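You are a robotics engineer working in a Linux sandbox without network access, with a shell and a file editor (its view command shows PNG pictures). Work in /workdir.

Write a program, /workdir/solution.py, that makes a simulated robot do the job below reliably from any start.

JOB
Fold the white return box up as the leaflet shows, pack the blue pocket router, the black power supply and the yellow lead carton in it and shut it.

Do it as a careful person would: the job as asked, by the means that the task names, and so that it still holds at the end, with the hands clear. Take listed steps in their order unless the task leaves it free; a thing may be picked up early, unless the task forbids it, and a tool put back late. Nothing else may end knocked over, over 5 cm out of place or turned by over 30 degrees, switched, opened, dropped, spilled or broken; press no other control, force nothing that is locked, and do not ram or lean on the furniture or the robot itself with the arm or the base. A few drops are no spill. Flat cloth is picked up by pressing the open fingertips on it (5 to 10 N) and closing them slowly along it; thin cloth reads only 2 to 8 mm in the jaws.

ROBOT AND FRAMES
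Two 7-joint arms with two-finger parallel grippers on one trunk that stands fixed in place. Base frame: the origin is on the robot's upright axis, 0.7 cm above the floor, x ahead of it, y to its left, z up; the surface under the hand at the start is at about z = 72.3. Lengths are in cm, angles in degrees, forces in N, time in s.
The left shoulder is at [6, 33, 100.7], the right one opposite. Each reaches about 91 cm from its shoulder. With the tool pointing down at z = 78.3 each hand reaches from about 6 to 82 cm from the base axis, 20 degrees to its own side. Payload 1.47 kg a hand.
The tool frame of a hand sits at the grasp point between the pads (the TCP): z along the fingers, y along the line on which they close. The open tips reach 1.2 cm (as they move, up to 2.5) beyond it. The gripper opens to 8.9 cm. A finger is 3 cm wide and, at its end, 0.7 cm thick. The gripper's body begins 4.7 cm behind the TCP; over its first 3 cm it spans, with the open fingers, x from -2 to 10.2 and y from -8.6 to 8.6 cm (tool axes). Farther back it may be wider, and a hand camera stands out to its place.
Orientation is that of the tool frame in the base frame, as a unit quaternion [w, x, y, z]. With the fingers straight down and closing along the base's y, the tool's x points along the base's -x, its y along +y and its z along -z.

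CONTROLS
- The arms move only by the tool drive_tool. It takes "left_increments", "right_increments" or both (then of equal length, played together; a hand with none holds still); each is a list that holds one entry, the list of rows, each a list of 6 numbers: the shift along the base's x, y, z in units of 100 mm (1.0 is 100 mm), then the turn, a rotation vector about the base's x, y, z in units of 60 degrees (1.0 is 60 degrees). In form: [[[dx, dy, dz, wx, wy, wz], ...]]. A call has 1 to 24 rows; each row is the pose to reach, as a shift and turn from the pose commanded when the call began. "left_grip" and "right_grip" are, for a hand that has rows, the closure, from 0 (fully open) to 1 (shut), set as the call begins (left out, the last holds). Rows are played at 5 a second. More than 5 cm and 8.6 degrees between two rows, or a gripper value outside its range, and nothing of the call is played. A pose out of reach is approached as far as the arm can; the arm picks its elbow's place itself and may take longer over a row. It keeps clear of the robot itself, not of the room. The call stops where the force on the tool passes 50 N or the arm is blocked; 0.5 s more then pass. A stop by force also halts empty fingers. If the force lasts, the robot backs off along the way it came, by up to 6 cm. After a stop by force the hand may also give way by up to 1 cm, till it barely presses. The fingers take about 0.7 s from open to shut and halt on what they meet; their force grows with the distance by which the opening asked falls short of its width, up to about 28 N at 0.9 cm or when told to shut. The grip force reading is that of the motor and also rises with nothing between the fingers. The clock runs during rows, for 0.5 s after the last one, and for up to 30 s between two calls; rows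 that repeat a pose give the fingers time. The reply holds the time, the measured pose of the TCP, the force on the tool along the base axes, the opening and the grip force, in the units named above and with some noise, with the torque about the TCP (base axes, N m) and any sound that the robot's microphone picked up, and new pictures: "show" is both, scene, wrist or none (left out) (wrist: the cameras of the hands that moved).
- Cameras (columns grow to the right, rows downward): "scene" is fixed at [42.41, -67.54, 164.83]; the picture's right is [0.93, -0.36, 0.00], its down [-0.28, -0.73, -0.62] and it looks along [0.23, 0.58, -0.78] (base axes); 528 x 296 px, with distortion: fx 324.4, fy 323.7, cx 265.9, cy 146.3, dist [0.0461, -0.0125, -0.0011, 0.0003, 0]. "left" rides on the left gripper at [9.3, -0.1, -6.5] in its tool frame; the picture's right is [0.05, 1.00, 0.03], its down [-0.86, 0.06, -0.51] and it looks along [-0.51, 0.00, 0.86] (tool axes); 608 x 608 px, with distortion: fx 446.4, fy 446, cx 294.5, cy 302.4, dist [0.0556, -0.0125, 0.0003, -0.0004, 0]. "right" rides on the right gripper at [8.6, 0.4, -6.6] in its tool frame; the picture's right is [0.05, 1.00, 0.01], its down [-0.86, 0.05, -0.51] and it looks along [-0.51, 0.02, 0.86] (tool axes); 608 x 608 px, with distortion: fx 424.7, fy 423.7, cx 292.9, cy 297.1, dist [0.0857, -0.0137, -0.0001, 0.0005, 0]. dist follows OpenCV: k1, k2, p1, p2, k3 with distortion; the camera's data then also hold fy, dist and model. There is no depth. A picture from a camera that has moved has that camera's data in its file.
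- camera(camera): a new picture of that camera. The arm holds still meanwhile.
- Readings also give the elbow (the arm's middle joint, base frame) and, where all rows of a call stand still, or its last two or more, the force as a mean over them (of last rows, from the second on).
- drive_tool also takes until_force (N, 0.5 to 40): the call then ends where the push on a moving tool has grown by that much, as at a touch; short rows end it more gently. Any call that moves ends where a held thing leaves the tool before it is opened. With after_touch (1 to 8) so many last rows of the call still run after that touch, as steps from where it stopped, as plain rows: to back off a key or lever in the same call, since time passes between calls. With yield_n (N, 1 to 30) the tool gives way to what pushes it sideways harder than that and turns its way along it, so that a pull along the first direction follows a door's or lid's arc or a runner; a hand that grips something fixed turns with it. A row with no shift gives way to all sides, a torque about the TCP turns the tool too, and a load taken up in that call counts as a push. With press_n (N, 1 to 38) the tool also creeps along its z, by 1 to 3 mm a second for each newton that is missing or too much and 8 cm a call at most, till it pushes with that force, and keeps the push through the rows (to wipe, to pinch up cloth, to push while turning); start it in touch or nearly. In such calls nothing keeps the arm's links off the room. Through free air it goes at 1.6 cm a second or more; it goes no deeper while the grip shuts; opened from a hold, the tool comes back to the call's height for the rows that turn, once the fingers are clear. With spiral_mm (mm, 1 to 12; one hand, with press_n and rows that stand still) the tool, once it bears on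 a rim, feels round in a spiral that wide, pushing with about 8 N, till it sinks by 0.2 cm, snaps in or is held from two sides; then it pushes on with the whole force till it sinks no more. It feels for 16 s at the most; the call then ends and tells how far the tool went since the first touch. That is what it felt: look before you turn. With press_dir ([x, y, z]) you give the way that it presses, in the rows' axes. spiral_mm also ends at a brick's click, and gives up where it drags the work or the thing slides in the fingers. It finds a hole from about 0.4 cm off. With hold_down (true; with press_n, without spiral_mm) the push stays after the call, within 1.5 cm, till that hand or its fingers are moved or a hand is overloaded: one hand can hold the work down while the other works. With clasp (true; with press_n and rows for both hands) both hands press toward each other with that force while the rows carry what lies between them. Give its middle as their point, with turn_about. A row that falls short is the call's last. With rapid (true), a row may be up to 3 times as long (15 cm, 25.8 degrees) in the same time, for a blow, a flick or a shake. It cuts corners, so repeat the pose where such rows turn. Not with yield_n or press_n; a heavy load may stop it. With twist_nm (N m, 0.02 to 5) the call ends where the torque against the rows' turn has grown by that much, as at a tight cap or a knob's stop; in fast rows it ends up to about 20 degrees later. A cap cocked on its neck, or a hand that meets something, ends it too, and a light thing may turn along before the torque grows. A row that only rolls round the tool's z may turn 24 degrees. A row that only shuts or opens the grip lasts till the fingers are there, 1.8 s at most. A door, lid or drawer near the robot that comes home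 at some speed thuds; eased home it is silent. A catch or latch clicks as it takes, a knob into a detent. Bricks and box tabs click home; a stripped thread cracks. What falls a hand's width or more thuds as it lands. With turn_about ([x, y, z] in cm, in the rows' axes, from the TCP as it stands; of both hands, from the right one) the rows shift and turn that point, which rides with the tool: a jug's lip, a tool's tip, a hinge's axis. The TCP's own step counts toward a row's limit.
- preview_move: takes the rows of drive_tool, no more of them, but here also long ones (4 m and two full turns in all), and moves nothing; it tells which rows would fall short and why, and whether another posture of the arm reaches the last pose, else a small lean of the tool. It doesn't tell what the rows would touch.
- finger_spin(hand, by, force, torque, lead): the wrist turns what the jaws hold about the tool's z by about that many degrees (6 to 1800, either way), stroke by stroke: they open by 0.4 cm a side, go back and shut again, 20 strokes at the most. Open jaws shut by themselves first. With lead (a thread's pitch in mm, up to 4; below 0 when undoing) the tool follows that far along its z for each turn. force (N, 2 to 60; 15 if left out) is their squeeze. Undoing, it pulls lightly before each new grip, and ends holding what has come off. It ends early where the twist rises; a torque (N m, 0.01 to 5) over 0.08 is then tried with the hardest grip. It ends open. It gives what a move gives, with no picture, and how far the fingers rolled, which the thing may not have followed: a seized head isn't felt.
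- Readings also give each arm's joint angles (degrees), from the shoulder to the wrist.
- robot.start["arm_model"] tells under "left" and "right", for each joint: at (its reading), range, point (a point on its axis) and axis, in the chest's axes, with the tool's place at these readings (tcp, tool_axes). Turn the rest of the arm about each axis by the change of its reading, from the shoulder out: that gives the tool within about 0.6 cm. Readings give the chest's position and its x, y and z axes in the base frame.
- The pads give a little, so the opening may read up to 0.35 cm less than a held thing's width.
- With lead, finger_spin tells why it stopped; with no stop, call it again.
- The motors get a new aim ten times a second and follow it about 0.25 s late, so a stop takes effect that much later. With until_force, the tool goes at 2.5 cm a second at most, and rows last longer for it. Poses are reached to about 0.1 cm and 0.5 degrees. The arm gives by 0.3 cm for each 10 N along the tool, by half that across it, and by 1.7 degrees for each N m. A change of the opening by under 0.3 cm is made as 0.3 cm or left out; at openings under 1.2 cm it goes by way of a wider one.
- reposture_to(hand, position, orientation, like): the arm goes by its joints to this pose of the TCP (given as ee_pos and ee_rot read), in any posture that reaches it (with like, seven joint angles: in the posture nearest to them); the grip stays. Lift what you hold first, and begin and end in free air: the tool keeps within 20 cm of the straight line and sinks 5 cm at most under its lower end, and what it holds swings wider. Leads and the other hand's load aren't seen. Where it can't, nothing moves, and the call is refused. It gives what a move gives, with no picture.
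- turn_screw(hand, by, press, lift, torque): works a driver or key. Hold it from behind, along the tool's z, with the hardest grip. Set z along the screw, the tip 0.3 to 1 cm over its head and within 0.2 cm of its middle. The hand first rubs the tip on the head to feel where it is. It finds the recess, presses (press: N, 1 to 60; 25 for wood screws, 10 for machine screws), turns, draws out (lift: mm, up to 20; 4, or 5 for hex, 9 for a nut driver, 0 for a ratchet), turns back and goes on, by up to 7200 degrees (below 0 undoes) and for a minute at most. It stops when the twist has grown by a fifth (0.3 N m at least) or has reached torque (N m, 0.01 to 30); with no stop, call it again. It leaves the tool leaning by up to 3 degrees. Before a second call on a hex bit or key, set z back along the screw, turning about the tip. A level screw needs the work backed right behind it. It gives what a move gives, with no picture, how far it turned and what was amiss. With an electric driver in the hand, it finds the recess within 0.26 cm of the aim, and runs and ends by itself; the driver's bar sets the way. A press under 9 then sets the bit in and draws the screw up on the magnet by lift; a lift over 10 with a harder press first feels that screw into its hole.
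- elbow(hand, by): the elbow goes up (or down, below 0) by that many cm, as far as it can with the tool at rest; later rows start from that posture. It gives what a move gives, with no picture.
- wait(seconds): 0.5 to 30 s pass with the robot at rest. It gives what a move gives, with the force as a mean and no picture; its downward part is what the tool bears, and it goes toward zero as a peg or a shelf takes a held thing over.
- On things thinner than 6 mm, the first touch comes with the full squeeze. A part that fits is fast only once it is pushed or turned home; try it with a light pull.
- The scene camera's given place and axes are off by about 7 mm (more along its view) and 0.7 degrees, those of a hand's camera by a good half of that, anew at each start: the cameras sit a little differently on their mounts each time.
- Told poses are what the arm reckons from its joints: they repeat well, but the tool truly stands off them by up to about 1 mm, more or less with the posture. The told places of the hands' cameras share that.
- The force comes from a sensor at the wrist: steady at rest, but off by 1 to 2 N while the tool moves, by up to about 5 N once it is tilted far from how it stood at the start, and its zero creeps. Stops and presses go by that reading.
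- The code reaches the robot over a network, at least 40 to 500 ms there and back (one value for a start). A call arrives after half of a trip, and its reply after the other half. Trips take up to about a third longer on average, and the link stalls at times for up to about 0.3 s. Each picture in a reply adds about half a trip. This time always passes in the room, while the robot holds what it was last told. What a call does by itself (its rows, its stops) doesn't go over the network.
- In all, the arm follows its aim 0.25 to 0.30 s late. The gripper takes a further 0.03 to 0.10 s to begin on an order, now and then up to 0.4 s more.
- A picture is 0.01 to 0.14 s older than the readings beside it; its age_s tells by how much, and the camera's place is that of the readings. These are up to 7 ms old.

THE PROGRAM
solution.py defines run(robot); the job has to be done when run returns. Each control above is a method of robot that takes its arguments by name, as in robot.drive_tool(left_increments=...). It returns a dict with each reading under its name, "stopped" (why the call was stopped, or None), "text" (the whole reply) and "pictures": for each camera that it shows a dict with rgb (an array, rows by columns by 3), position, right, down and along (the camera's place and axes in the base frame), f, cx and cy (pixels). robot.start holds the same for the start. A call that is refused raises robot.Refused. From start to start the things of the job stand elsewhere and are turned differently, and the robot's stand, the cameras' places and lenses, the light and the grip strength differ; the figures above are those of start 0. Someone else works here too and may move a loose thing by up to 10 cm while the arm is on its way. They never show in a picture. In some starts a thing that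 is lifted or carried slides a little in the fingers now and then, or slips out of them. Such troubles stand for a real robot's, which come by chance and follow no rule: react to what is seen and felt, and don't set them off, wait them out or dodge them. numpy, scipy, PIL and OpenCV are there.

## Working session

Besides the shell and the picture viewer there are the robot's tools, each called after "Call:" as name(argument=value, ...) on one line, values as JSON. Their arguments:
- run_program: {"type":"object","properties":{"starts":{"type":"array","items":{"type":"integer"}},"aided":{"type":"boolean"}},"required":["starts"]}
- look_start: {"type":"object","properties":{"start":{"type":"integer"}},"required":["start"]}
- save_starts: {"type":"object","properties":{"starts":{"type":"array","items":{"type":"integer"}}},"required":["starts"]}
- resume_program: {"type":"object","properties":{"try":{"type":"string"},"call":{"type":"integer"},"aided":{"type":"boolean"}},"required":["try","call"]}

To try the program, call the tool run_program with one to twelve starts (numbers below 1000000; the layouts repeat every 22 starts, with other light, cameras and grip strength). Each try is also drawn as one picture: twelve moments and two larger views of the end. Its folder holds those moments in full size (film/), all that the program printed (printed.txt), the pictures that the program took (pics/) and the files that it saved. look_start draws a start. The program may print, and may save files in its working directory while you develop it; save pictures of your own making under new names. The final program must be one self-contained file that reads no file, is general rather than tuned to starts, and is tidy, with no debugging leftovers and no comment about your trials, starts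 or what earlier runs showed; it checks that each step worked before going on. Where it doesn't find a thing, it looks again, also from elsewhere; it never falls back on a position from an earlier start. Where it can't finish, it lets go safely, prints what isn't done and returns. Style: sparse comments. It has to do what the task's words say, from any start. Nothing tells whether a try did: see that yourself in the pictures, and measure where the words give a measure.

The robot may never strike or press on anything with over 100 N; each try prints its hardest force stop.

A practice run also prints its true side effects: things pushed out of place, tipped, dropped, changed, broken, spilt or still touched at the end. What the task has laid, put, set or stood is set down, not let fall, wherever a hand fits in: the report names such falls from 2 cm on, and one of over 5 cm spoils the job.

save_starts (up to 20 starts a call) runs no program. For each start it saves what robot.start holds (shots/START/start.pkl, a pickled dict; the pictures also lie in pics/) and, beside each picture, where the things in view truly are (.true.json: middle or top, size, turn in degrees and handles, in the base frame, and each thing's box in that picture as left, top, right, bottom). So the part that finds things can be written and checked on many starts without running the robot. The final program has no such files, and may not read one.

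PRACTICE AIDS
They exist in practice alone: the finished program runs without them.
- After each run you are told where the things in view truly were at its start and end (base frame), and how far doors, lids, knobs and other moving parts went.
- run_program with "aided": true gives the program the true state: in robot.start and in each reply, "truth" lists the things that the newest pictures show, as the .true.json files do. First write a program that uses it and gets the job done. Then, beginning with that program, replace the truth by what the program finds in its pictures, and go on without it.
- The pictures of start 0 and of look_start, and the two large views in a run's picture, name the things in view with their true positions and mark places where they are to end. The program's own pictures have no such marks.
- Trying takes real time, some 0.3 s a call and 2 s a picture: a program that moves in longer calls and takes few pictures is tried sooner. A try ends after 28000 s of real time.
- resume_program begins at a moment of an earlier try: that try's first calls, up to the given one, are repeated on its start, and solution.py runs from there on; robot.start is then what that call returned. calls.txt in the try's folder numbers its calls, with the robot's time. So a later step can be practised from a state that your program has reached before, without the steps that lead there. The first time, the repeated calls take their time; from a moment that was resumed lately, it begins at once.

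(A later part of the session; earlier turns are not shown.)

View /workdir/mont_081.png

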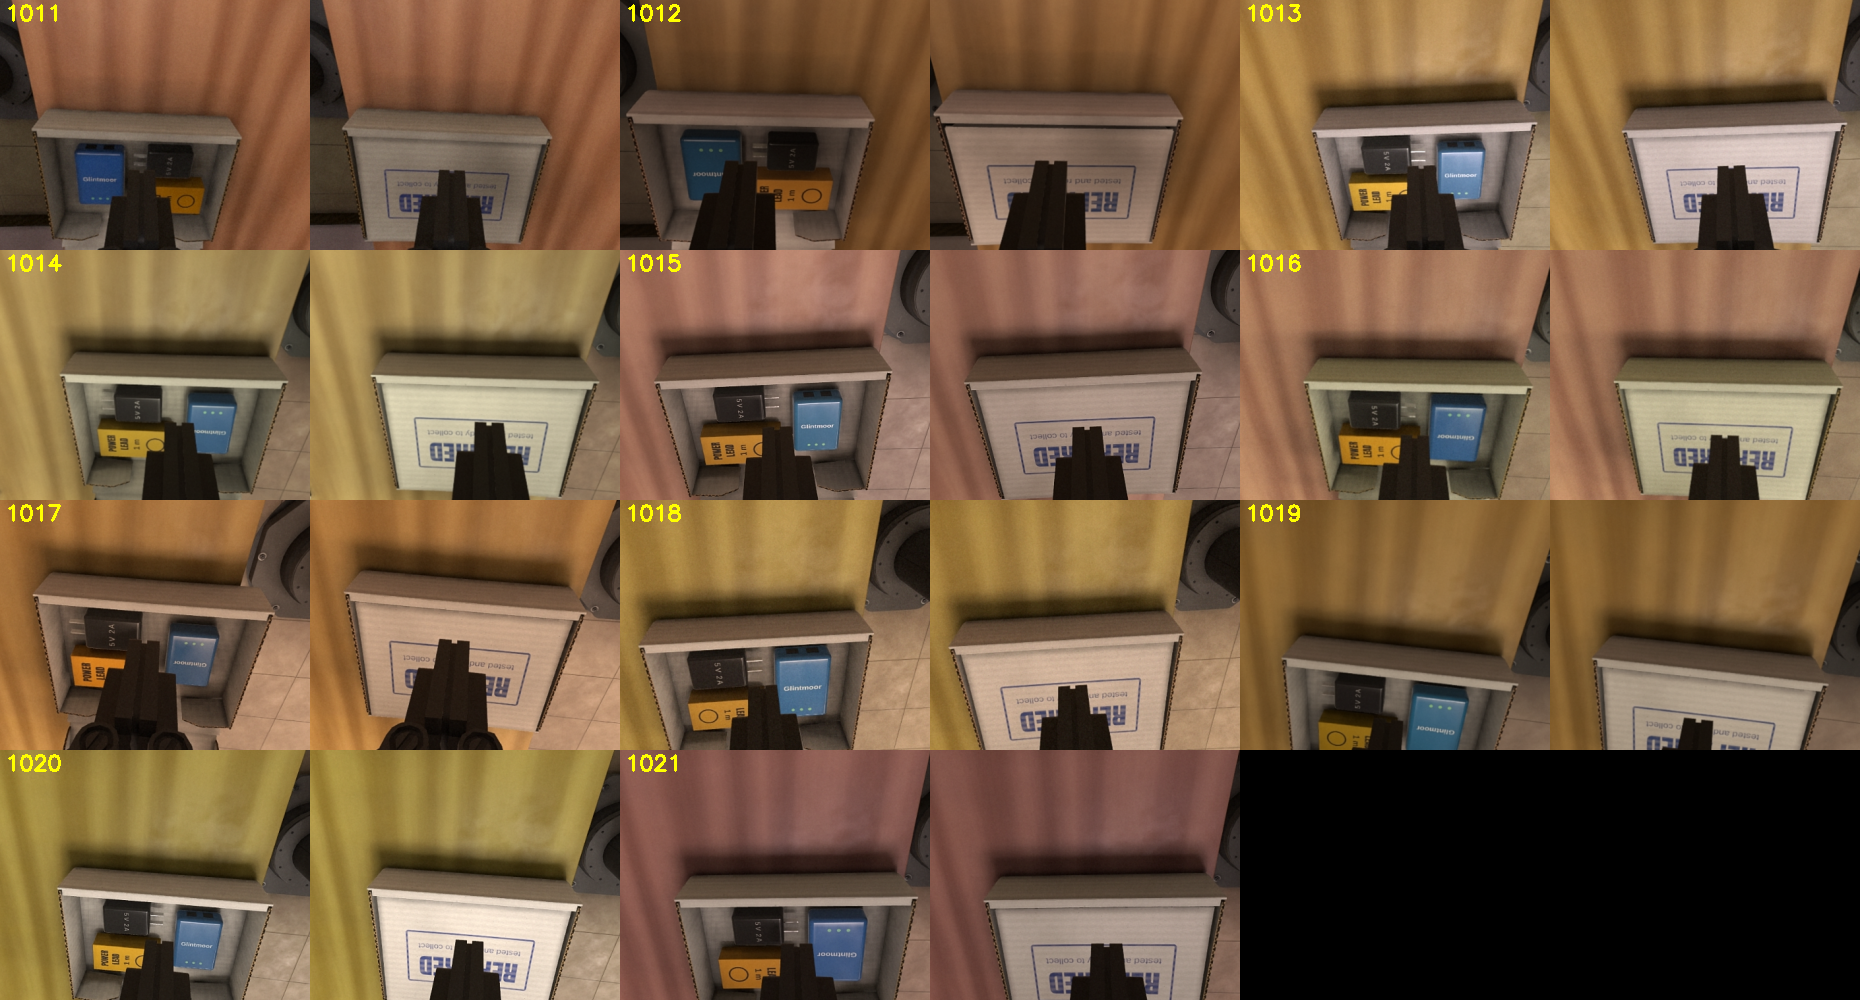

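Call:
run_program(starts=[1022,1023,1024,1025,1026,1027,1028,1029,1030,1031,1032])

```text
start 1022: the program ran to its end; ended at 1138 s after 502 calls; force stops 0; side effects: none; picture: runs/082_start1022/film.png
truly, at the start (base frame, cm): white return box middle [57.0, 3.6, 73.5], turned -38.0 degrees; blue pocket router middle [55.5, -31.1, 74.4], turned 172.0 degrees; white return box inside top [57.1, 3.8, 73.7], turned -38.0 degrees; black power supply middle [52.5, 43.5, 74.5], turned 79.0 degrees; yellow lead carton middle [47.3, -25.7, 74.5], turned 14.0 degrees; white return box left side middle [47.2, 11.4, 73.5], turned to 0.0 degrees (shut 90.0, open 0.0); white return box left back ear middle [53.7, 19.6, 73.5], turned to 0.0 degrees (shut 90.0, open 0.0); white return box inner wall middle [47.1, -8.8, 73.5], turned to 0.0 degrees (shut 90.0, open 0.0); white return box wall top middle [48.8, -6.7, 73.5], turned to -0.0 degrees (shut 90.0, open 0.0); white return box left front ear middle [40.5, 3.0, 73.5], turned to -0.0 degrees (shut 90.0, open 0.0); white return box front wall middle [50.4, -4.6, 73.5], turned to -0.0 degrees (shut 90.0, open 0.0); white return box left lid wing middle [60.9, 27.1, 73.5], turned to 0.0 degrees (shut 90.0, open 0.0); white return box right front ear middle [60.1, -12.6, 73.5], turned to -0.0 degrees (shut 90.0, open 0.0); white return box back wall middle [63.5, 11.9, 73.5], turned to -0.0 degrees (shut 90.0, open 0.0); white return box lid middle [69.7, 19.7, 73.5], turned to 0.0 degrees (shut 90.0, open 0.0); white return box right side middle [66.8, -4.1, 73.5], turned to 0.0 degrees (shut 90.0, open 0.0)
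truly, at the end (base frame, cm): white return box inside top [51.8, -8.9, 73.7], turned -4.0 degrees; white return box wall top middle [51.1, -16.9, 78.2], turned to 89.3 degrees (shut 90.0, open 0.0); white return box front wall middle [51.1, -17.2, 75.9], turned to 89.4 degrees (shut 90.0, open 0.0); white return box inner wall middle [51.2, -16.5, 75.9], turned to 89.8 degrees (shut 90.0, open 0.0); white return box lid flap middle [51.2, -16.1, 75.6], turned to 86.2 degrees (shut 90.0, open 0.0); white return box lid middle [51.8, -8.5, 77.9], turned to 93.7 degrees (shut 90.0, open 0.0); white return box left lid wing middle [42.2, -8.0, 76.1], turned to 93.7 degrees (shut 90.0, open 0.0); white return box right lid wing middle [61.3, -9.5, 76.1], turned to 94.4 degrees (shut 90.0, open 0.0); white return box left side middle [41.6, -8.3, 75.9], turned to 89.5 degrees (shut 90.0, open 0.0); white return box right side middle [61.9, -9.9, 75.9], turned to 89.5 degrees (shut 90.0, open 0.0); white return box back wall middle [52.4, -0.9, 75.9], turned to 88.8 degrees (shut 90.0, open 0.0)
truly, parts that move: white return box left side turns from 90 (shut) to 0 (open) degrees: 0 at the start, 0 to 146.3 on the way, 89.5 at the end; white return box left back ear turns from 90 (shut) to 0 (open) degrees: 0 at the start, -27.9 to 157.4 on the way, 89.5 at the end; white return box inner wall turns from 90 (shut) to 0 (open) degrees: 0 at the start, 0 to 108.7 on the way, 89.8 at the end; white return box wall top turns from 90 (shut) to 0 (open) degrees: -0 at the start, -0.1 to 98.1 on the way, 89.3 at the end; white return box left front ear turns from 90 (shut) to 0 (open) degrees: -0 at the start, -27.9 to 158.4 on the way, 89.6 at the end; white return box front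 wall turns from 90 (shut) to 0 (open) degrees: -0 at the start, -0 to 90.6 on the way, 89.4 at the end; white return box left lid wing turns from 90 (shut) to 0 (open) degrees: 0 at the start, 0 to 169.1 on the way, 93.7 at the end; white return box right front ear turns from 90 (shut) to 0 (open) degrees: -0 at the start, -27.9 to 157.8 on the way, 89.6 at the end

start 1023: the program ran to its end; ended at 1150 s after 518 calls; force stops 0; side effects: none; picture: runs/082_start1023/film.png
truly, at the start (base frame, cm): white return box middle [40.8, -0.9, 74.0], turned -23.0 degrees; blue pocket router middle [39.0, -32.4, 75.0], turned 88.0 degrees; white return box inside top [40.8, -0.7, 74.2], turned -23.0 degrees; black power supply middle [32.6, 32.7, 75.1], turned -109.0 degrees; yellow lead carton middle [57.3, -25.2, 74.9], turned 116.0 degrees; white return box back wall middle [44.9, 8.8, 74.0], turned to -0.0 degrees (shut 90.0, open 0.0); white return box lid middle [48.9, 18.0, 74.0], turned to 0.0 degrees (shut 90.0, open 0.0); white return box inner wall middle [34.5, -15.4, 74.0], turned to 0.0 degrees (shut 90.0, open 0.0); white return box right front ear middle [48.0, -15.7, 74.0], turned to -0.0 degrees (shut 90.0, open 0.0); white return box left back ear middle [33.4, 13.7, 74.0], turned to 0.0 degrees (shut 90.0, open 0.0); white return box wall top middle [35.5, -13.0, 74.0], turned to -0.0 degrees (shut 90.0, open 0.0); white return box right back ear middle [56.4, 3.8, 74.0], turned to 0.0 degrees (shut 90.0, open 0.0); white return box front wall middle [36.6, -10.5, 74.0], turned to -0.0 degrees (shut 90.0, open 0.0); white return box left lid wing middle [38.4, 22.8, 74.0], turned to 0.0 degrees (shut 90.0, open 0.0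); white return box right lid wing middle [59.6, 13.7, 74.0], turned to 0.0 degrees (shut 90.0, open 0.0); white return box left side middle [29.3, 4.1, 74.0], turned to 0.0 degrees (shut 90.0, open 0.0)
truly, at the end (base frame, cm): white return box wall top middle [40.2, -16.8, 78.7], turned to 89.1 degrees (shut 90.0, open 0.0); white return box front wall middle [40.2, -17.1, 76.4], turned to 89.4 degrees (shut 90.0, open 0.0); white return box inner wall middle [40.3, -16.4, 76.4], turned to 90.1 degrees (shut 90.0, open 0.0); white return box lid flap middle [40.3, -16.0, 76.1], turned to 87.0 degrees (shut 90.0, open 0.0); white return box lid middle [40.9, -8.4, 78.4], turned to 93.0 degrees (shut 90.0, open 0.0); white return box left lid wing middle [31.3, -7.9, 76.6], turned to 93.0 degrees (shut 90.0, open 0.0); white return box right lid wing middle [50.4, -9.4, 76.6], turned to 94.2 degrees (shut 90.0, open 0.0); white return box left side middle [30.7, -8.2, 76.4], turned to 89.5 degrees (shut 90.0, open 0.0); white return box right side middle [51.0, -9.8, 76.4], turned to 89.5 degrees (shut 90.0, open 0.0); white return box back wall middle [41.5, -0.8, 76.4], turned to 89.4 degrees (shut 90.0, open 0.0)
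truly, parts that move: white return box back wall turns from 90 (shut) to 0 (open) degrees: -0 at the start, -0 to 90.5 on the way, 89.4 at the end; white return box lid turns from 90 (shut) to 0 (open) degrees: 0 at the start, -0.8 to 93 on the way, 93 at the end; white return box inner wall turns from 90 (shut) to 0 (open) degrees: 0 at the start, 0 to 108.2 on the way, 90.1 at the end; white return box right front ear turns from 90 (shut) to 0 (open) degrees: -0 at the start, -27.9 to 157.5 on the way, 89.6 at the end; white return box left back ear turns from 90 (shut) to 0 (open) degrees: 0 at the start, -35.4 to 157.3 on the way, 89.5 at the end; white return box wall top turns from 90 (shut) to 0 (open) degrees: -0 at the start, -0.1 to 98.1 on the way, 89.1 at the end; white return box right back ear turns from 90 (shut) to 0 (open) degrees: 0 at the start, -27.9 to 156.3 on the way, 89.5 at the end; white return box front wall turns from 90 (shut) to 0 (open) degrees: -0 at the start, -0 to 90.6 on the way, 89.4 at the end

start 1024: the program ran to its end; ended at 1239 s after 532 calls; force stops 1, the hardest at 50 N; side effects: none; picture: runs/082_start1024/film.png
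truly, at the start (base frame, cm): white return box middle [60.4, -5.1, 73.9], turned -8.0 degrees; blue pocket router middle [51.3, -39.8, 74.8], turned 160.0 degrees; white return box inside top [60.4, -4.9, 74.0], turned -8.0 degrees; black power supply middle [70.8, -46.0, 74.9], turned 177.0 degrees; yellow lead carton middle [81.6, 25.4, 74.9], turned 20.0 degrees; white return box left back ear middle [49.5, 7.0, 73.9], turned to 0.0 degrees (shut 90.0, open 0.0); white return box left side middle [48.0, -3.3, 73.9], turned to 0.0 degrees (shut 90.0, open 0.0); white return box left front ear middle [46.5, -14.0, 73.9], turned to -0.0 degrees (shut 90.0, open 0.0); white return box left lid wing middle [51.9, 17.2, 73.9], turned to 0.0 degrees (shut 90.0, open 0.0); white return box inner wall middle [58.2, -20.8, 73.9], turned to 0.0 degrees (shut 90.0, open 0.0); white return box wall top middle [58.6, -18.2, 73.9], turned to -0.0 degrees (shut 90.0, open 0.0); white return box back wall middle [61.8, 5.4, 73.9], turned to -0.0 degrees (shut 90.0, open 0.0); white return box front wall middle [59.0, -15.5, 73.9], turned to -0.0 degrees (shut 90.0, open 0.0); white return box lid middle [63.2, 15.3, 73.9], turned to 0.0 degrees (shut 90.0, open 0.0)
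truly, at the end (base frame, cm): white return box inside top [56.3, -7.1, 74.0], turned -5.0 degrees; white return box wall top middle [55.5, -15.1, 78.6], turned to 89.3 degrees (shut 90.0, open 0.0); white return box front wall middle [55.5, -15.4, 76.3], turned to 89.4 degrees (shut 90.0, open 0.0); white return box inner wall middle [55.6, -14.7, 76.3], turned to 89.8 degrees (shut 90.0, open 0.0); white return box lid flap middle [55.6, -14.3, 76.0], turned to 85.1 degrees (shut 90.0, open 0.0); white return box lid middle [56.3, -6.6, 78.3], turned to 94.6 degrees (shut 90.0, open 0.0); white return box right lid wing middle [65.8, -7.7, 76.5], turned to 96.0 degrees (shut 90.0, open 0.0); white return box left lid wing middle [46.8, -6.0, 76.5], turned to 94.2 degrees (shut 90.0, open 0.0); white return box right side middle [66.4, -8.2, 76.3], turned to 89.6 degrees (shut 90.0, open 0.0); white return box left side middle [46.1, -6.3, 76.3], turned to 89.6 degrees (shut 90.0, open 0.0); white return box back wall middle [57.0, 0.9, 76.3], turned to 87.9 degrees (shut 90.0, open 0.0)
truly, parts that move: white return box left back ear turns from 90 (shut) to 0 (open) degrees: 0 at the start, -32.1 to 157.4 on the way, 89.4 at the end; white return box left side turns from 90 (shut) to 0 (open) degrees: 0 at the start, 0 to 147.5 on the way, 89.6 at the end; white return box left front ear turns from 90 (shut) to 0 (open) degrees: -0 at the start, -32.2 to 158 on the way, 89.6 at the end; white return box left lid wing turns from 90 (shut) to 0 (open) degrees: 0 at the start, 0 to 169.1 on the way, 94.2 at the end; white return box inner wall turns from 90 (shut) to 0 (open) degrees: 0 at the start, 0 to 108.2 on the way, 89.8 at the end; white return box wall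 top turns from 90 (shut) to 0 (open) degrees: -0 at the start, -0 to 98.1 on the way, 89.3 at the end; white return box back wall turns from 90 (shut) to 0 (open) degrees: -0 at the start, -0 to 90.5 on the way, 87.9 at the end; white return box front wall turns from 90 (shut) to 0 (open) degrees: -0 at the start, -0 to 90.6 on the way, 89.4 at the end
Trouble: stopped in row 4 (left hand): the force on the tool passed its limit at 50 N (the readings are from after the stop); the commanded pose is now the measured one
Trouble: stopped in row 9 (right hand): the held thing left the tool; the commanded pose is now the measured one

start 1025: the program ran to its end; ended at 1007 s after 493 calls; force stops 0; side effects: none; picture: runs/082_start1025/film.png
truly, at the start (base frame, cm): white return box middle [57.1, 6.0, 73.5], turned 38.0 degrees; blue pocket router middle [58.5, 51.3, 74.5], turned -66.0 degrees; white return box inside top [57.0, 6.2, 73.7], turned 38.0 degrees; black power supply middle [57.1, -19.2, 74.6], turned 50.0 degrees; yellow lead carton middle [65.3, -28.3, 74.5], turned 58.0 degrees; white return box right back ear middle [60.5, 22.0, 73.5], turned to 0.0 degrees (shut 90.0, open 0.0); white return box right lid wing middle [53.4, 29.6, 73.5], turned to 0.0 degrees (shut 90.0, open 0.0); white return box left front ear middle [53.8, -10.1, 73.5], turned to -0.0 degrees (shut 90.0, open 0.0); white return box left side middle [47.2, -1.6, 73.5], turned to 0.0 degrees (shut 90.0, open 0.0); white return box right side middle [66.9, 13.7, 73.5], turned to 0.0 degrees (shut 90.0, open 0.0); white return box back wall middle [50.6, 14.4, 73.5], turned to -0.0 degrees (shut 90.0, open 0.0); white return box lid middle [44.5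, 22.3, 73.5], turned to -0.0 degrees (shut 90.0, open 0.0); white return box left back ear middle [40.8, 6.6, 73.5], turned to 0.0 degrees (shut 90.0, open 0.0); box leaflet middle [88.8, 23.4, 86.6], turned -95.0 degrees; white return box front wall middle [63.5, -2.3, 73.5], turned to -0.0 degrees (shut 90.0, open 0.0); white return box wall top middle [65.2, -4.4, 73.5], turned to -0.0 degrees (shut 90.0, open 0.0)
truly, at the end (base frame, cm): white return box wall top middle [53.0, -16.8, 78.2], turned to 89.3 degrees (shut 90.0, open 0.0); white return box front wall middle [53.0, -17.1, 75.9], turned to 89.4 degrees (shut 90.0, open 0.0); white return box inner wall middle [52.9, -16.4, 75.9], turned to 89.9 degrees (shut 90.0, open 0.0); white return box lid flap middle [52.9, -16.0, 75.6], turned to 85.9 degrees (shut 90.0, open 0.0); white return box lid middle [52.0, -8.4, 77.9], turned to 94.0 degrees (shut 90.0, open 0.0); white return box left lid wing middle [42.5, -9.7, 76.1], turned to 92.4 degrees (shut 90.0, open 0.0); white return box right lid wing middle [61.6, -7.6, 76.1], turned to 93.1 degrees (shut 90.0, open 0.0); white return box left side middle [42.0, -10.1, 75.9], turned to 89.5 degrees (shut 90.0, open 0.0); white return box right side middle [62.2, -7.9, 75.9], turned to 89.5 degrees (shut 90.0, open 0.0); white return box back wall middle [51.2, -0.8, 75.9], turned to 88.5 degrees (shut 90.0, open 0.0)
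truly, parts that move: white return box right back ear turns from 90 (shut) to 0 (open) degrees: 0 at the start, -27.9 to 155.5 on the way, 89.5 at the end; white return box right lid wing turns from 90 (shut) to 0 (open) degrees: 0 at the start, 0 to 170.4 on the way, 93.1 at the end; white return box left front ear turns from 90 (shut) to 0 (open) degrees: -0 at the start, -32.4 to 158.5 on the way, 89.6 at the end; white return box left side turns from 90 (shut) to 0 (open) degrees: 0 at the start, 0 to 147.6 on the way, 89.5 at the end; white return box right side turns from 90 (shut) to 0 (open) degrees: 0 at the start, 0 to 146.6 on the way, 89.5 at the end; white return box back wall turns from 90 (shut) to 0 (open) degrees: -0 at the start, -0 to 90.5 on the way, 88.5 at the end; white return box lid turns from 90 (shut) to 0 (open) degrees: -0 at the start, -0.8 to 94 on the way, 94 at the end; white return box left back ear turns from 90 (shut) to 0 (open) degrees: 0 at the start, -32.4 to 157.3 on the way, 89.5 at the end

start 1026: the program ran to its end; ended at 1059 s after 462 calls; force stops 1, the hardest at 50 N; side effects: none; picture: runs/082_start1026/film.png
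truly, at the start (base frame, cm): white return box middle [56.1, -15.3, 73.7], turned 1.0 degrees; blue pocket router middle [57.5, -40.9, 74.7], turned -146.0 degrees; white return box inside top [56.1, -15.1, 73.8], turned 1.0 degrees; black power supply middle [66.4, 29.4, 74.7], turned -154.0 degrees; yellow lead carton middle [46.5, -48.5, 74.7], turned -57.0 degrees; white return box left front ear middle [43.8, -26.2, 73.7], turned to -0.0 degrees (shut 90.0, open 0.0); white return box inner wall middle [56.4, -31.1, 73.7], turned to 0.0 degrees (shut 90.0, open 0.0); white return box left lid wing middle [44.2, 5.4, 73.7], turned to 0.0 degrees (shut 90.0, open 0.0); white return box wall top middle [56.3, -28.5, 73.7], turned to -0.0 degrees (shut 90.0, open 0.0); white return box front wall middle [56.3, -25.8, 73.7], turned to -0.0 degrees (shut 90.0, open 0.0); white return box lid middle [55.7, 5.3, 73.7], turned to 0.0 degrees (shut 90.0, open 0.0); white return box left back ear middle [43.4, -5.0, 73.7], turned to 0.0 degrees (shut 90.0, open 0.0); white return box lid flap middle [55.5, 14.8, 73.7], turned to 0.0 degrees (shut 90.0, open 0.0); white return box back wall middle [55.9, -4.7, 73.7], turned to -0.0 degrees (shut 90.0, open 0.0); white return box left side middle [43.6, -15.5, 73.7], turned to 0.0 degrees (shut 90.0, open 0.0); white return box right lid wing middle [67.2, 5.8, 73.7], turned to 0.0 degrees (shut 90.0, open 0.0)
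truly, at the end (base frame, cm): white return box wall top middle [51.8, -17.6, 78.4], turned to 88.7 degrees (shut 90.0, open 0.0); white return box front wall middle [51.8, -18.0, 76.0], turned to 89.4 degrees (shut 90.0, open 0.0); white return box inner wall middle [51.9, -17.2, 76.1], turned to 90.5 degrees (shut 90.0, open 0.0); white return box lid flap middle [51.9, -16.9, 75.8], turned to 87.1 degrees (shut 90.0, open 0.0); white return box lid middle [52.5, -9.2, 78.0], turned to 93.0 degrees (shut 90.0, open 0.0); white return box right lid wing middle [62.0, -10.2, 76.2], turned to 95.1 degrees (shut 90.0, open 0.0); white return box left lid wing middle [42.9, -8.8, 76.2], turned to 94.0 degrees (shut 90.0, open 0.0); white return box left side middle [42.3, -9.0, 76.0], turned to 89.5 degrees (shut 90.0, open 0.0); white return box right side middle [62.6, -10.6, 76.0], turned to 89.5 degrees (shut 90.0, open 0.0); white return box back wall middle [53.1, -1.6, 76.0], turned to 89.5 degrees (shut 90.0, open 0.0)
truly, parts that move: white return box left front ear turns from 90 (shut) to 0 (open) degrees: -0 at the start, -36 to 156.9 on the way, 89.6 at the end; white return box inner wall turns from 90 (shut) to 0 (open) degrees: 0 at the start, 0 to 108.3 on the way, 90.5 at the end; white return box left lid wing turns from 90 (shut) to 0 (open) degrees: 0 at the start, 0 to 169.7 on the way, 94 at the end; white return box wall top turns from 90 (shut) to 0 (open) degrees: -0 at the start, -0.1 to 98.1 on the way, 88.7 at the end; white return box front wall turns from 90 (shut) to 0 (open) degrees: -0 at the start, -0 to 90.6 on the way, 89.4 at the end; white return box lid turns from 90 (shut) to 0 (open) degrees: 0 at the start, -0.8 to 93 on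 the way, 93 at the end; white return box left back ear turns from 90 (shut) to 0 (open) degrees: 0 at the start, -36 to 155.9 on the way, 89.5 at the end; white return box lid flap turns from 90 (shut) to 0 (open) degrees: 0 at the start, 0 to 123.2 on the way, 87.1 at the end
Trouble: stopped in row 4 (left hand): the force on the tool passed its limit at 50 N (the readings are from after the stop); the commanded pose is now the measured one

start 1027: the program ran to its end; ended at 1120 s after 479 calls; force stops 0; side effects: none; picture: runs/082_start1027/film.png
truly, at the start (base frame, cm): white return box middle [63.3, -22.5, 73.5], turned -15.0 degrees; blue pocket router middle [65.3, 33.9, 74.4], turned 131.0 degrees; white return box inside top [63.3, -22.3, 73.6], turned -15.0 degrees; black power supply middle [50.6, -45.4, 74.5], turned 107.0 degrees; yellow lead carton middle [65.2, -47.7, 74.5], turned -151.0 degrees; white return box left lid wing middle [57.4, 0.6, 73.5], turned to 0.0 degrees (shut 90.0, open 0.0); white return box left back ear middle [53.8, -9.2, 73.5], turned to 0.0 degrees (shut 90.0, open 0.0); white return box lid middle [68.4, -2.6, 73.5], turned to 0.0 degrees (shut 90.0, open 0.0); white return box left front ear middle [48.5, -29.7, 73.5], turned to -0.0 degrees (shut 90.0, open 0.0); white return box lid flap middle [70.9, 6.7, 73.5], turned to 0.0 degrees (shut 90.0, open 0.0); white return box inner wall middle [59.3, -37.8, 73.5], turned to 0.0 degrees (shut 90.0, open 0.0); white return box wall top middle [59.9, -35.2, 73.5], turned to -0.0 degrees (shut 90.0, open 0.0); white return box back wall middle [65.9, -12.3, 73.5], turned to -0.0 degrees (shut 90.0, open 0.0); white return box front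 wall middle [60.6, -32.6, 73.5], turned to -0.0 degrees (shut 90.0, open 0.0); white return box left side middle [51.2, -19.3, 73.5], turned to 0.0 degrees (shut 90.0, open 0.0); white return box right lid wing middle [79.7, -5.2, 73.5], turned to 0.0 degrees (shut 90.0, open 0.0)
truly, at the end (base frame, cm): white return box middle [62.4, -7.3, 73.5], turned -8.0 degrees; white return box wall top middle [61.3, -15.1, 78.2], turned to 88.8 degrees (shut 90.0, open 0.0); white return box front wall middle [61.2, -15.4, 75.9], turned to 89.4 degrees (shut 90.0, open 0.0); white return box lid flap middle [61.4, -14.3, 76.1], turned to 86.2 degrees (shut 90.0, open 0.0); white return box inner wall middle [61.3, -14.7, 75.9], turned to 90.3 degrees (shut 90.0, open 0.0); white return box lid middle [62.5, -6.6, 78.1], turned to 93.4 degrees (shut 90.0, open 0.0); white return box right lid wing middle [71.9, -8.2, 76.3], turned to 95.0 degrees (shut 90.0, open 0.0); white return box left lid wing middle [52.9, -5.5, 76.3], turned to 92.2 degrees (shut 90.0, open 0.0); white return box right side middle [72.4, -8.7, 75.9], turned to 89.5 degrees (shut 90.0, open 0.0); white return box left side middle [52.3, -5.9, 75.9], turned to 89.5 degrees (shut 90.0, open 0.0); white return box back wall middle [63.5, 0.9, 75.9], turned to 87.4 degrees (shut 90.0, open 0.0)
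truly, parts that move: white return box left lid wing turns from 90 (shut) to 0 (open) degrees: 0 at the start, 0 to 166.1 on the way, 92.2 at the end; white return box left back ear turns from 90 (shut) to 0 (open) degrees: 0 at the start, -38.8 to 158.1 on the way, 89.4 at the end; white return box lid turns from 90 (shut) to 0 (open) degrees: 0 at the start, -0.7 to 93.6 on the way, 93.4 at the end; white return box left front ear turns from 90 (shut) to 0 (open) degrees: -0 at the start, -38.9 to 158.6 on the way, 89.6 at the end; white return box lid flap turns from 90 (shut) to 0 (open) degrees: 0 at the start, 0 to 124 on the way, 86.2 at the end; white return box inner wall turns from 90 (shut) to 0 (open) degrees: 0 at the start, 0 to 108.6 on the way, 90.3 at the end; white return box wall top turns from 90 (shut) to 0 (open) degrees: -0 at the start, -0.1 to 98 on the way, 88.8 at the end; white return box back wall turns from 90 (shut) to 0 (open) degrees: -0 at the start, -0 to 90.5 on the way, 87.4 at the end

start 1028: the program ran to its end; ended at 1135 s after 531 calls; force stops 0; side effects: none; picture: runs/082_start1028/film.png
truly, at the start (base frame, cm): white return box middle [58.9, 12.7, 72.3], turned 136.0 degrees; blue pocket router middle [60.0, -29.3, 73.3], turned -98.0 degrees; white return box inside top [58.8, 12.6, 72.4], turned 136.0 degrees; black power supply middle [75.7, -10.1, 73.3], turned 35.0 degrees; yellow lead carton middle [48.0, 47.8, 73.3], turned 110.0 degrees; white return box right side middle [49.9, 21.3, 72.3], turned to 0.0 degrees (shut 90.0, open 0.0); white return box right back ear middle [42.7, 13.8, 72.3], turned to 0.0 degrees (shut 90.0, open 0.0); white return box right front ear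 middle [57.3, 29.1, 72.3], turned to -0.0 degrees (shut 90.0, open 0.0); white return box back wall middle [51.6, 5.1, 72.3], turned to -0.0 degrees (shut 90.0, open 0.0); white return box lid flap middle [38.1, -9.1, 72.3], turned to -0.0 degrees (shut 90.0, open 0.0); white return box front wall middle [66.2, 20.3, 72.3], turned to -0.0 degrees (shut 90.0, open 0.0); white return box right lid wing middle [36.2, 5.6, 72.3], turned to 0.0 degrees (shut 90.0, open 0.0); white return box lid middle [44.7, -2.2, 72.3], turned to -0.0 degrees (shut 90.0, open 0.0); white return box wall top middle [68.1, 22.2, 72.3], turned to -0.0 degrees (shut 90.0, open 0.0); white return box inner wall middle [69.9, 24.1, 72.3], turned to -0.0 degrees (shut 90.0, open 0.0); white return box left lid wing middle [52.8, -10.3, 72.3], turned to 0.0 degrees (shut 90.0, open 0.0)
truly, at the end (base frame, cm): white return box wall top middle [51.1, 17.1, 77.0], turned to 88.9 degrees (shut 90.0, open 0.0); white return box front wall middle [51.1, 17.4, 74.7], turned to 89.4 degrees (shut 90.0, open 0.0); white return box inner wall middle [51.2, 16.7, 74.7], turned to 90.2 degrees (shut 90.0, open 0.0); white return box lid middle [52.0, 8.7, 76.7], turned to 93.3 degrees (shut 90.0, open 0.0); white return box left lid wing middle [61.5, 9.9, 74.9], turned to 95.1 degrees (shut 90.0, open 0.0); white return box right lid wing middle [42.5, 7.9, 74.9], turned to 93.0 degrees (shut 90.0, open 0.0); white return box right side middle [41.9, 8.2, 74.7], turned to 89.5 degrees (shut 90.0, open 0.0); white return box left side middle [62.1, 10.3, 74.7], turned to 89.5 degrees (shut 90.0, open 0.0); white return box back wall middle [52.8, 1.1, 74.7], turned to 89.1 degrees (shut 90.0, open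 0.0)
truly, parts that move: white return box right side turns from 90 (shut) to 0 (open) degrees: 0 at the start, 0 to 149.1 on the way, 89.5 at the end; white return box right back ear turns from 90 (shut) to 0 (open) degrees: 0 at the start, -38.8 to 157.7 on the way, 89.5 at the end; white return box right front ear turns from 90 (shut) to 0 (open) degrees: -0 at the start, -38.9 to 158.2 on the way, 89.6 at the end; white return box back wall turns from 90 (shut) to 0 (open) degrees: -0 at the start, -0 to 90.5 on the way, 89.1 at the end; white return box lid flap turns from 90 (shut) to 0 (open) degrees: -0 at the start, -0 to 122.6 on the way, 86.7 at the end; white return box front wall turns from 90 (shut) to 0 (open) degrees: -0 at the start, -0 to 90.6 on the way, 89.4 at the end; white return box right lid wing turns from 90 (shut) to 0 (open) degrees: 0 at the start, 0 to 168.8 on the way, 93 at the end; white return box lid turns from 90 (shut) to 0 (open) degrees: -0 at the start, -0.7 to 93.3 on the way, 93.3 at the end
Trouble: stopped in row 6 (right hand): the held thing left the tool; the commanded pose is now the measured one
Trouble: stopped in row 6 (right hand): the held thing left the tool; the commanded pose is now the measured one

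start 1029: the program ran to its end; ended at 1084 s after 543 calls; force stops 1, the hardest at 50 N; side effects: none; picture: runs/082_start1029/film.png
truly, at the start (base frame, cm): white return box middle [56.5, 15.6, 72.4], turned -174.0 degrees; blue pocket router middle [48.5, -26.4, 73.3], turned -143.0 degrees; white return box inside top [56.5, 15.5, 72.5], turned -174.0 degrees; black power supply middle [61.3, 44.9, 73.5], turned -22.0 degrees; yellow lead carton middle [60.9, -24.1, 73.3], turned 72.0 degrees; white return box right lid wing middle [47.1, -6.3, 72.4], turned to 0.0 degrees (shut 90.0, open 0.0); white return box right back ear middle [45.1, 3.9, 72.4], turned to 0.0 degrees (shut 90.0, open 0.0); white return box lid middle [58.5, -4.8, 72.4], turned to 0.0 degrees (shut 90.0, open 0.0); white return box lid flap middle [59.5, -14.3, 72.4], turned to 0.0 degrees (shut 90.0, open 0.0); white return box back wall middle [57.5, 5.2, 72.4], turned to -0.0 degrees (shut 90.0, open 0.0); white return box right front ear middle [43.0, 25.1, 72.4], turned to -0.0 degrees (shut 90.0, open 0.0); white return box right side middle [44.0, 14.4, 72.4], turned to 0.0 degrees (shut 90.0, open 0.0); white return box left lid wing middle [70.0, -3.9, 72.4], turned to 0.0 degrees (shut 90.0, open 0.0); white return box front wall middle [55.4, 26.1, 72.4], turned to -0.0 degrees (shut 90.0, open 0.0); white return box wall top middle [55.1, 28.8, 72.4], turned to -0.0 degrees (shut 90.0, open 0.0); white return box inner wall middle [54.9, 31.4, 72.4], turned to 0.0 degrees (shut 90.0, open 0.0)
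truly, at the end (base frame, cm): white return box wall top middle [51.0, 17.1, 77.1], turned to 88.3 degrees (shut 90.0, open 0.0); white return box front wall middle [51.0, 17.5, 74.8], turned to 89.4 degrees (shut 90.0, open 0.0); white return box inner wall middle [51.1, 16.8, 74.8], turned to 90.8 degrees (shut 90.0, open 0.0); white return box lid middle [51.1, 8.7, 76.8], turned to 93.9 degrees (shut 90.0, open 0.0); white return box right lid wing middle [41.5, 8.8, 74.9], turned to 93.2 degrees (shut 90.0, open 0.0); white return box left lid wing middle [60.7, 9.0, 74.9], turned to 93.7 degrees (shut 90.0, open 0.0); white return box right side middle [40.9, 9.2, 74.8], turned to 89.5 degrees (shut 90.0, open 0.0); white return box left side middle [61.3, 9.4, 74.8], turned to 89.5 degrees (shut 90.0, open 0.0); white return box back wall middle [51.2, 1.1, 74.8], turned to 88.6 degrees (shut 90.0, open 0.0)
truly, parts that move: white return box right lid wing turns from 90 (shut) to 0 (open) degrees: 0 at the start, 0 to 170.1 on the way, 93.2 at the end; white return box right back ear turns from 90 (shut) to 0 (open) degrees: 0 at the start, -27.9 to 156.9 on the way, 89.5 at the end; white return box lid turns from 90 (shut) to 0 (open) degrees: 0 at the start, -0.8 to 93.9 on the way, 93.9 at the end; white return box lid flap turns from 90 (shut) to 0 (open) degrees: 0 at the start, 0 to 123.2 on the way, 86 at the end; white return box back wall turns from 90 (shut) to 0 (open) degrees: -0 at the start, -0 to 90.5 on the way, 88.6 at the end; white return box right front ear turns from 90 (shut) to 0 (open) degrees: -0 at the start, -27.9 to 158.4 on the way, 89.6 at the end; white return box right side turns from 90 (shut) to 0 (open) degrees: 0 at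 the start, 0 to 146.6 on the way, 89.5 at the end; white return box left lid wing turns from 90 (shut) to 0 (open) degrees: 0 at the start, 0 to 171.6 on the way, 93.7 at the end
Trouble: stopped in row 11 (right hand): the force on the tool passed its limit at 50 N (the readings are from after the stop); the commanded pose is now the measured one

start 1030: the program ran to its end; ended at 867 s after 444 calls; force stops 0; side effects: none; picture: runs/082_start1030/film.png
truly, at the start (base frame, cm): white return box middle [59.4, 4.7, 73.3], turned -179.0 degrees; blue pocket router middle [53.5, -33.3, 74.2], turned -115.0 degrees; white return box inside top [59.4, 4.5, 73.4], turned -179.0 degrees; black power supply middle [54.0, -50.9, 74.2], turned -174.0 degrees; yellow lead carton middle [52.7, 35.4, 74.3], turned -82.0 degrees; white return box right front ear middle [46.7, 15.3, 73.3], turned to -0.0 degrees (shut 90.0, open 0.0); white return box right side middle [46.9, 4.5, 73.3], turned to 0.0 degrees (shut 90.0, open 0.0); white return box front wall middle [59.3, 15.2, 73.3], turned to -0.0 degrees (shut 90.0, open 0.0); white return box wall top middle [59.2, 17.9, 73.3], turned to -0.0 degrees (shut 90.0, open 0.0); white return box inner wall middle [59.2, 20.5, 73.3], turned to 0.0 degrees (shut 90.0, open 0.0); white return box right back ear middle [47.0, -5.9, 73.3], turned to 0.0 degrees (shut 90.0, open 0.0); white return box right lid wing middle [48.1, -16.3, 73.3], turned to 0.0 degrees (shut 90.0, open 0.0); white return box back wall middle [59.5, -5.9, 73.3], turned to -0.0 degrees (shut 90.0, open 0.0); white return box lid flap middle [59.7, -25.4, 73.3], turned to 0.0 degrees (shut 90.0, open 0.0); white return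 box left front ear middle [71.8, 15.6, 73.3], turned to -0.0 degrees (shut 90.0, open 0.0); white return box lid middle [59.6, -15.9, 73.3], turned to 0.0 degrees (shut 90.0, open 0.0)
truly, at the end (base frame, cm): white return box middle [52.1, 9.3, 73.3], turned 178.0 degrees; blue pocket router middle [47.6, 9.3, 74.5], turned -2.0 degrees; white return box inside top [52.1, 9.1, 73.4], turned 178.0 degrees; black power supply middle [56.4, 7.1, 74.5], turned -98.0 degrees; yellow lead carton middle [55.6, 40.1, 74.3], turned -82.0 degrees; white return box left back ear middle [59.3, 0.9, 75.7], turned to 84.1 degrees (shut 90.0, open 0.0); white return box left side middle [62.3, 8.9, 75.7], turned to 89.3 degrees (shut 90.0, open 0.0); white return box wall top middle [52.4, 17.1, 78.0], turned to 90.3 degrees (shut 90.0, open 0.0); white return box back wall middle [51.7, -0.8, 74.6], turned to 33.4 degrees (shut 90.0, open 0.0); white return box inner wall middle [52.4, 16.8, 75.7], turned to 88.8 degrees (shut 90.0, open 0.0); white return box left front ear middle [59.7, 16.8, 75.7], turned to 89.6 degrees (shut 90.0, open 0.0); white return box front wall middle [52.4, 17.5, 75.7], turned to 89.4 degrees (shut 90.0, open 0.0); white return box left lid wing middle [61.0, -8.8, 81.8], turned to 92.9 degrees (shut 90.0, open 0.0); white return box right back ear middle [44.2, 1.5, 75.7], turned to 84.1 degrees (shut 90.0, open 0.0); white return box lid middle [51.4, -9.2, 80.1], turned to -0.1 degrees (shut 90.0, open 0.0); white return box right side middle [41.9, 9.7, 75.7], turned to 89.3 degrees (shut 90.0, open 0.0)
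truly, parts that move: white return box right front ear turns from 90 (shut) to 0 (open) degrees: -0 at the start, -36.6 to 157.9 on the way, 89.6 at the end; white return box right side turns from 90 (shut) to 0 (open) degrees: 0 at the start, 0 to 148.5 on the way, 89.3 at the end; white return box front wall turns from 90 (shut) to 0 (open) degrees: -0 at the start, -0 to 90.6 on the way, 89.4 at the end; white return box wall top turns from 90 (shut) to 0 (open) degrees: -0 at the start, -0.1 to 97.9 on the way, 90.3 at the end; white return box inner wall turns from 90 (shut) to 0 (open) degrees: 0 at the start, 0 to 108.5 on the way, 88.8 at the end; white return box right back ear turns from 90 (shut) to 0 (open) degrees: 0 at the start, -36.5 to 158.1 on the way, 84.1 at the end; white return box right lid wing turns from 90 (shut) to 0 (open) degrees: 0 at the start, 0 to 169.6 on the way, 92.8 at the end; white return box back wall turns from 90 (shut) to 0 (open) degrees: -0 at the start, -0 to 89.1 on the way, 33.4 at the end
Trouble: a pose was out of reach
Trouble: a pose was out of reach
Trouble: a pose was out of reach
Trouble: a pose was out of reach
Trouble: a pose was out of reach
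Not done: pack the things, shut the lid, leave the box wholly on the table, draw the hands back

start 1031: the program ran to its end; ended at 971 s after 484 calls; force stops 0; side effects: none; picture: runs/082_start1031/film.png
truly, at the start (base frame, cm): white return box middle [60.2, -1.1, 73.0], turned -16.0 degrees; blue pocket router middle [60.2, -29.0, 74.1], turned 73.0 degrees; white return box inside top [60.2, -1.0, 73.2], turned -16.0 degrees; black power supply middle [59.6, 39.1, 74.0], turned 101.0 degrees; yellow lead carton middle [77.9, -36.8, 74.0], turned -137.0 degrees; white return box inner wall middle [55.9, -16.4, 73.0], turned to 0.0 degrees (shut 90.0, open 0.0); white return box wall top middle [56.6, -13.9, 73.0], turned to -0.0 degrees (shut 90.0, open 0.0); white return box front wall middle [57.4, -11.3, 73.0], turned to -0.0 degrees (shut 90.0, open 0.0); white return box left front ear middle [45.3, -8.1, 73.0], turned to -0.0 degrees (shut 90.0, open 0.0); white return box right front ear middle [69.3, -14.8, 73.0], turned to -0.0 degrees (shut 90.0, open 0.0); white return box left back ear middle [51.0, 12.3, 73.0], turned to 0.0 degrees (shut 90.0, open 0.0); white return box left lid wing middle [54.7, 22.0, 73.0], turned to 0.0 degrees (shut 90.0, open 0.0); white return box left side middle [48.1, 2.3, 73.0], turned to 0.0 degrees (shut 90.0, open 0.0); white return box back wall middle [63.0, 9.0, 73.0], turned to -0.0 degrees (shut 90.0, open 0.0); white return box right side middle [72.2, -4.5, 73.0], turned to 0.0 degrees (shut 90.0, open 0.0); white return box lid middle [65.7, 18.6, 73.0], turned to 0.0 degrees (shut 90.0, open 0.0)
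truly, at the end (base frame, cm): white return box middle [55.6, -9.0, 73.0], turned -2.0 degrees; white return box inside top [55.6, -8.8, 73.2], turned -2.0 degrees; white return box wall top middle [55.3, -16.8, 77.7], turned to 89.0 degrees (shut 90.0, open 0.0); white return box front wall middle [55.3, -17.2, 75.4], turned to 89.4 degrees (shut 90.0, open 0.0); white return box inner wall middle [55.3, -16.5, 75.4], turned to 90.1 degrees (shut 90.0, open 0.0); white return box lid flap middle [55.4, -16.0, 75.1], turned to 84.7 degrees (shut 90.0, open 0.0); white return box lid middle [55.6, -8.3, 77.4], turned to 95.0 degrees (shut 90.0, open 0.0); white return box right lid wing middle [65.2, -8.8, 75.6], turned to 92.9 degrees (shut 90.0, open 0.0); white return box left lid wing middle [46.0, -8.2, 75.6], turned to 91.6 degrees (shut 90.0, open 0.0); white return box left side middle [45.4, -8.7, 75.4], turned to 89.6 degrees (shut 90.0, open 0.0); white return box right side middle [65.8, -9.3, 75.4], turned to 89.6 degrees (shut 90.0, open 0.0); white return box back wall middle [55.9, -0.7, 75.4], turned to 87.5 degrees (shut 90.0, open 0.0)
truly, parts that move: white return box inner wall turns from 90 (shut) to 0 (open) degrees: 0 at the start, 0 to 108.4 on the way, 90.1 at the end; white return box wall top turns from 90 (shut) to 0 (open) degrees: -0 at the start, -0.1 to 98.1 on the way, 89 at the end; white return box front wall turns from 90 (shut) to 0 (open) degrees: -0 at the start, -0 to 90.6 on the way, 89.4 at the end; white return box left front ear turns from 90 (shut) to 0 (open) degrees: -0 at the start, -33.1 to 157.9 on the way, 89.6 at the end; white return box right front ear turns from 90 (shut) to 0 (open) degrees: -0 at the start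, -27.9 to 157.6 on the way, 89.6 at the end; white return box left back ear turns from 90 (shut) to 0 (open) degrees: 0 at the start, -33 to 157.5 on the way, 89.4 at the end; white return box left lid wing turns from 90 (shut) to 0 (open) degrees: 0 at the start, 0 to 168.1 on the way, 91.6 at the end; white return box left side turns from 90 (shut) to 0 (open) degrees: 0 at the start, 0 to 147.7 on the way, 89.6 at the end

start 1032: the program ran to its end; ended at 1058 s after 502 calls; force stops 0; side effects: none; picture: runs/082_start1032/film.png
truly, at the start (base frame, cm): white return box middle [58.9, -8.0, 72.9], turned 1.0 degrees; blue pocket router middle [76.1, 37.7, 73.8], turned -34.0 degrees; white return box inside top [58.9, -7.8, 73.1], turned 1.0 degrees; black power supply middle [54.2, -32.8, 73.8], turned 34.0 degrees; yellow lead carton middle [84.0, -28.7, 73.9], turned -141.0 degrees; white return box inner wall middle [59.3, -23.9, 72.9], turned to 0.0 degrees (shut 90.0, open 0.0); white return box wall top middle [59.3, -21.2, 72.9], turned to -0.0 degrees (shut 90.0, open 0.0); white return box front wall middle [59.2, -18.5, 72.9], turned to -0.0 degrees (shut 90.0, open 0.0); white return box left front ear middle [46.7, -19.1, 72.9], turned to -0.0 degrees (shut 90.0, open 0.0); white return box left lid wing middle [46.9, 12.5, 72.9], turned to 0.0 degrees (shut 90.0, open 0.0); white return box right front ear middle [71.7, -18.4, 72.9], turned to -0.0 degrees (shut 90.0, open 0.0); white return box left back ear middle [46.2, 2.1, 72.9], turned to 0.0 degrees (shut 90.0, open 0.0); white return box left side middle [46.4, -8.3, 72.9], turned to 0.0 degrees (shut 90.0, open 0.0); white return box lid middle [58.4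, 12.5, 72.9], turned to 0.0 degrees (shut 90.0, open 0.0); white return box lid flap middle [58.2, 22.1, 72.9], turned to 0.0 degrees (shut 90.0, open 0.0); white return box back wall middle [58.7, 2.5, 72.9], turned to -0.0 degrees (shut 90.0, open 0.0)
truly, at the end (base frame, cm): white return box wall top middle [56.9, -16.8, 77.6], turned to 89.1 degrees (shut 90.0, open 0.0); white return box front wall middle [56.9, -17.1, 75.3], turned to 89.4 degrees (shut 90.0, open 0.0); white return box inner wall middle [56.8, -16.4, 75.3], turned to 90.0 degrees (shut 90.0, open 0.0); white return box lid flap middle [56.8, -16.0, 75.0], turned to 87.0 degrees (shut 90.0, open 0.0); white return box lid middle [56.0, -8.4, 77.3], turned to 93.1 degrees (shut 90.0, open 0.0); white return box left lid wing middle [46.5, -9.6, 75.5], turned to 93.2 degrees (shut 90.0, open 0.0); white return box right lid wing middle [65.6, -7.7, 75.5], turned to 93.9 degrees (shut 90.0, open 0.0); white return box left side middle [46.0, -9.9, 75.3], turned to 89.5 degrees (shut 90.0, open 0.0); white return box right side middle [66.2, -8.0, 75.3], turned to 89.5 degrees (shut 90.0, open 0.0); white return box back wall middle [55.3, -0.8, 75.3], turned to 89.4 degrees (shut 90.0, open 0.0)
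truly, parts that move: white return box inner wall turns from 90 (shut) to 0 (open) degrees: 0 at the start, 0 to 108.6 on the way, 90 at the end; white return box wall top turns from 90 (shut) to 0 (open) degrees: -0 at the start, -0.1 to 98.1 on the way, 89.1 at the end; white return box front wall turns from 90 (shut) to 0 (open) degrees: -0 at the start, -0 to 90.6 on the way, 89.4 at the end; white return box left front ear turns from 90 (shut) to 0 (open) degrees: -0 at the start, -29.9 to 158.8 on the way, 89.6 at the end; white return box left lid wing turns from 90 (shut) to 0 (open) degrees: 0 at the start, 0 to 169.8 on the way, 93.2 at the end; white return box right front ear turns from 90 (shut) to 0 (open) degrees: -0 at the start, -27.9 to 157.2 on the way, 89.6 at the end; white return box left back ear turns from 90 (shut) to 0 (open) degrees: 0 at the start, -29.9 to 156.8 on the way, 89.5 at the end; white return box left side turns from 90 (shut) to 0 (open) degrees: 0 at the start, 0 to 147 on the way, 89.5 at the end
```

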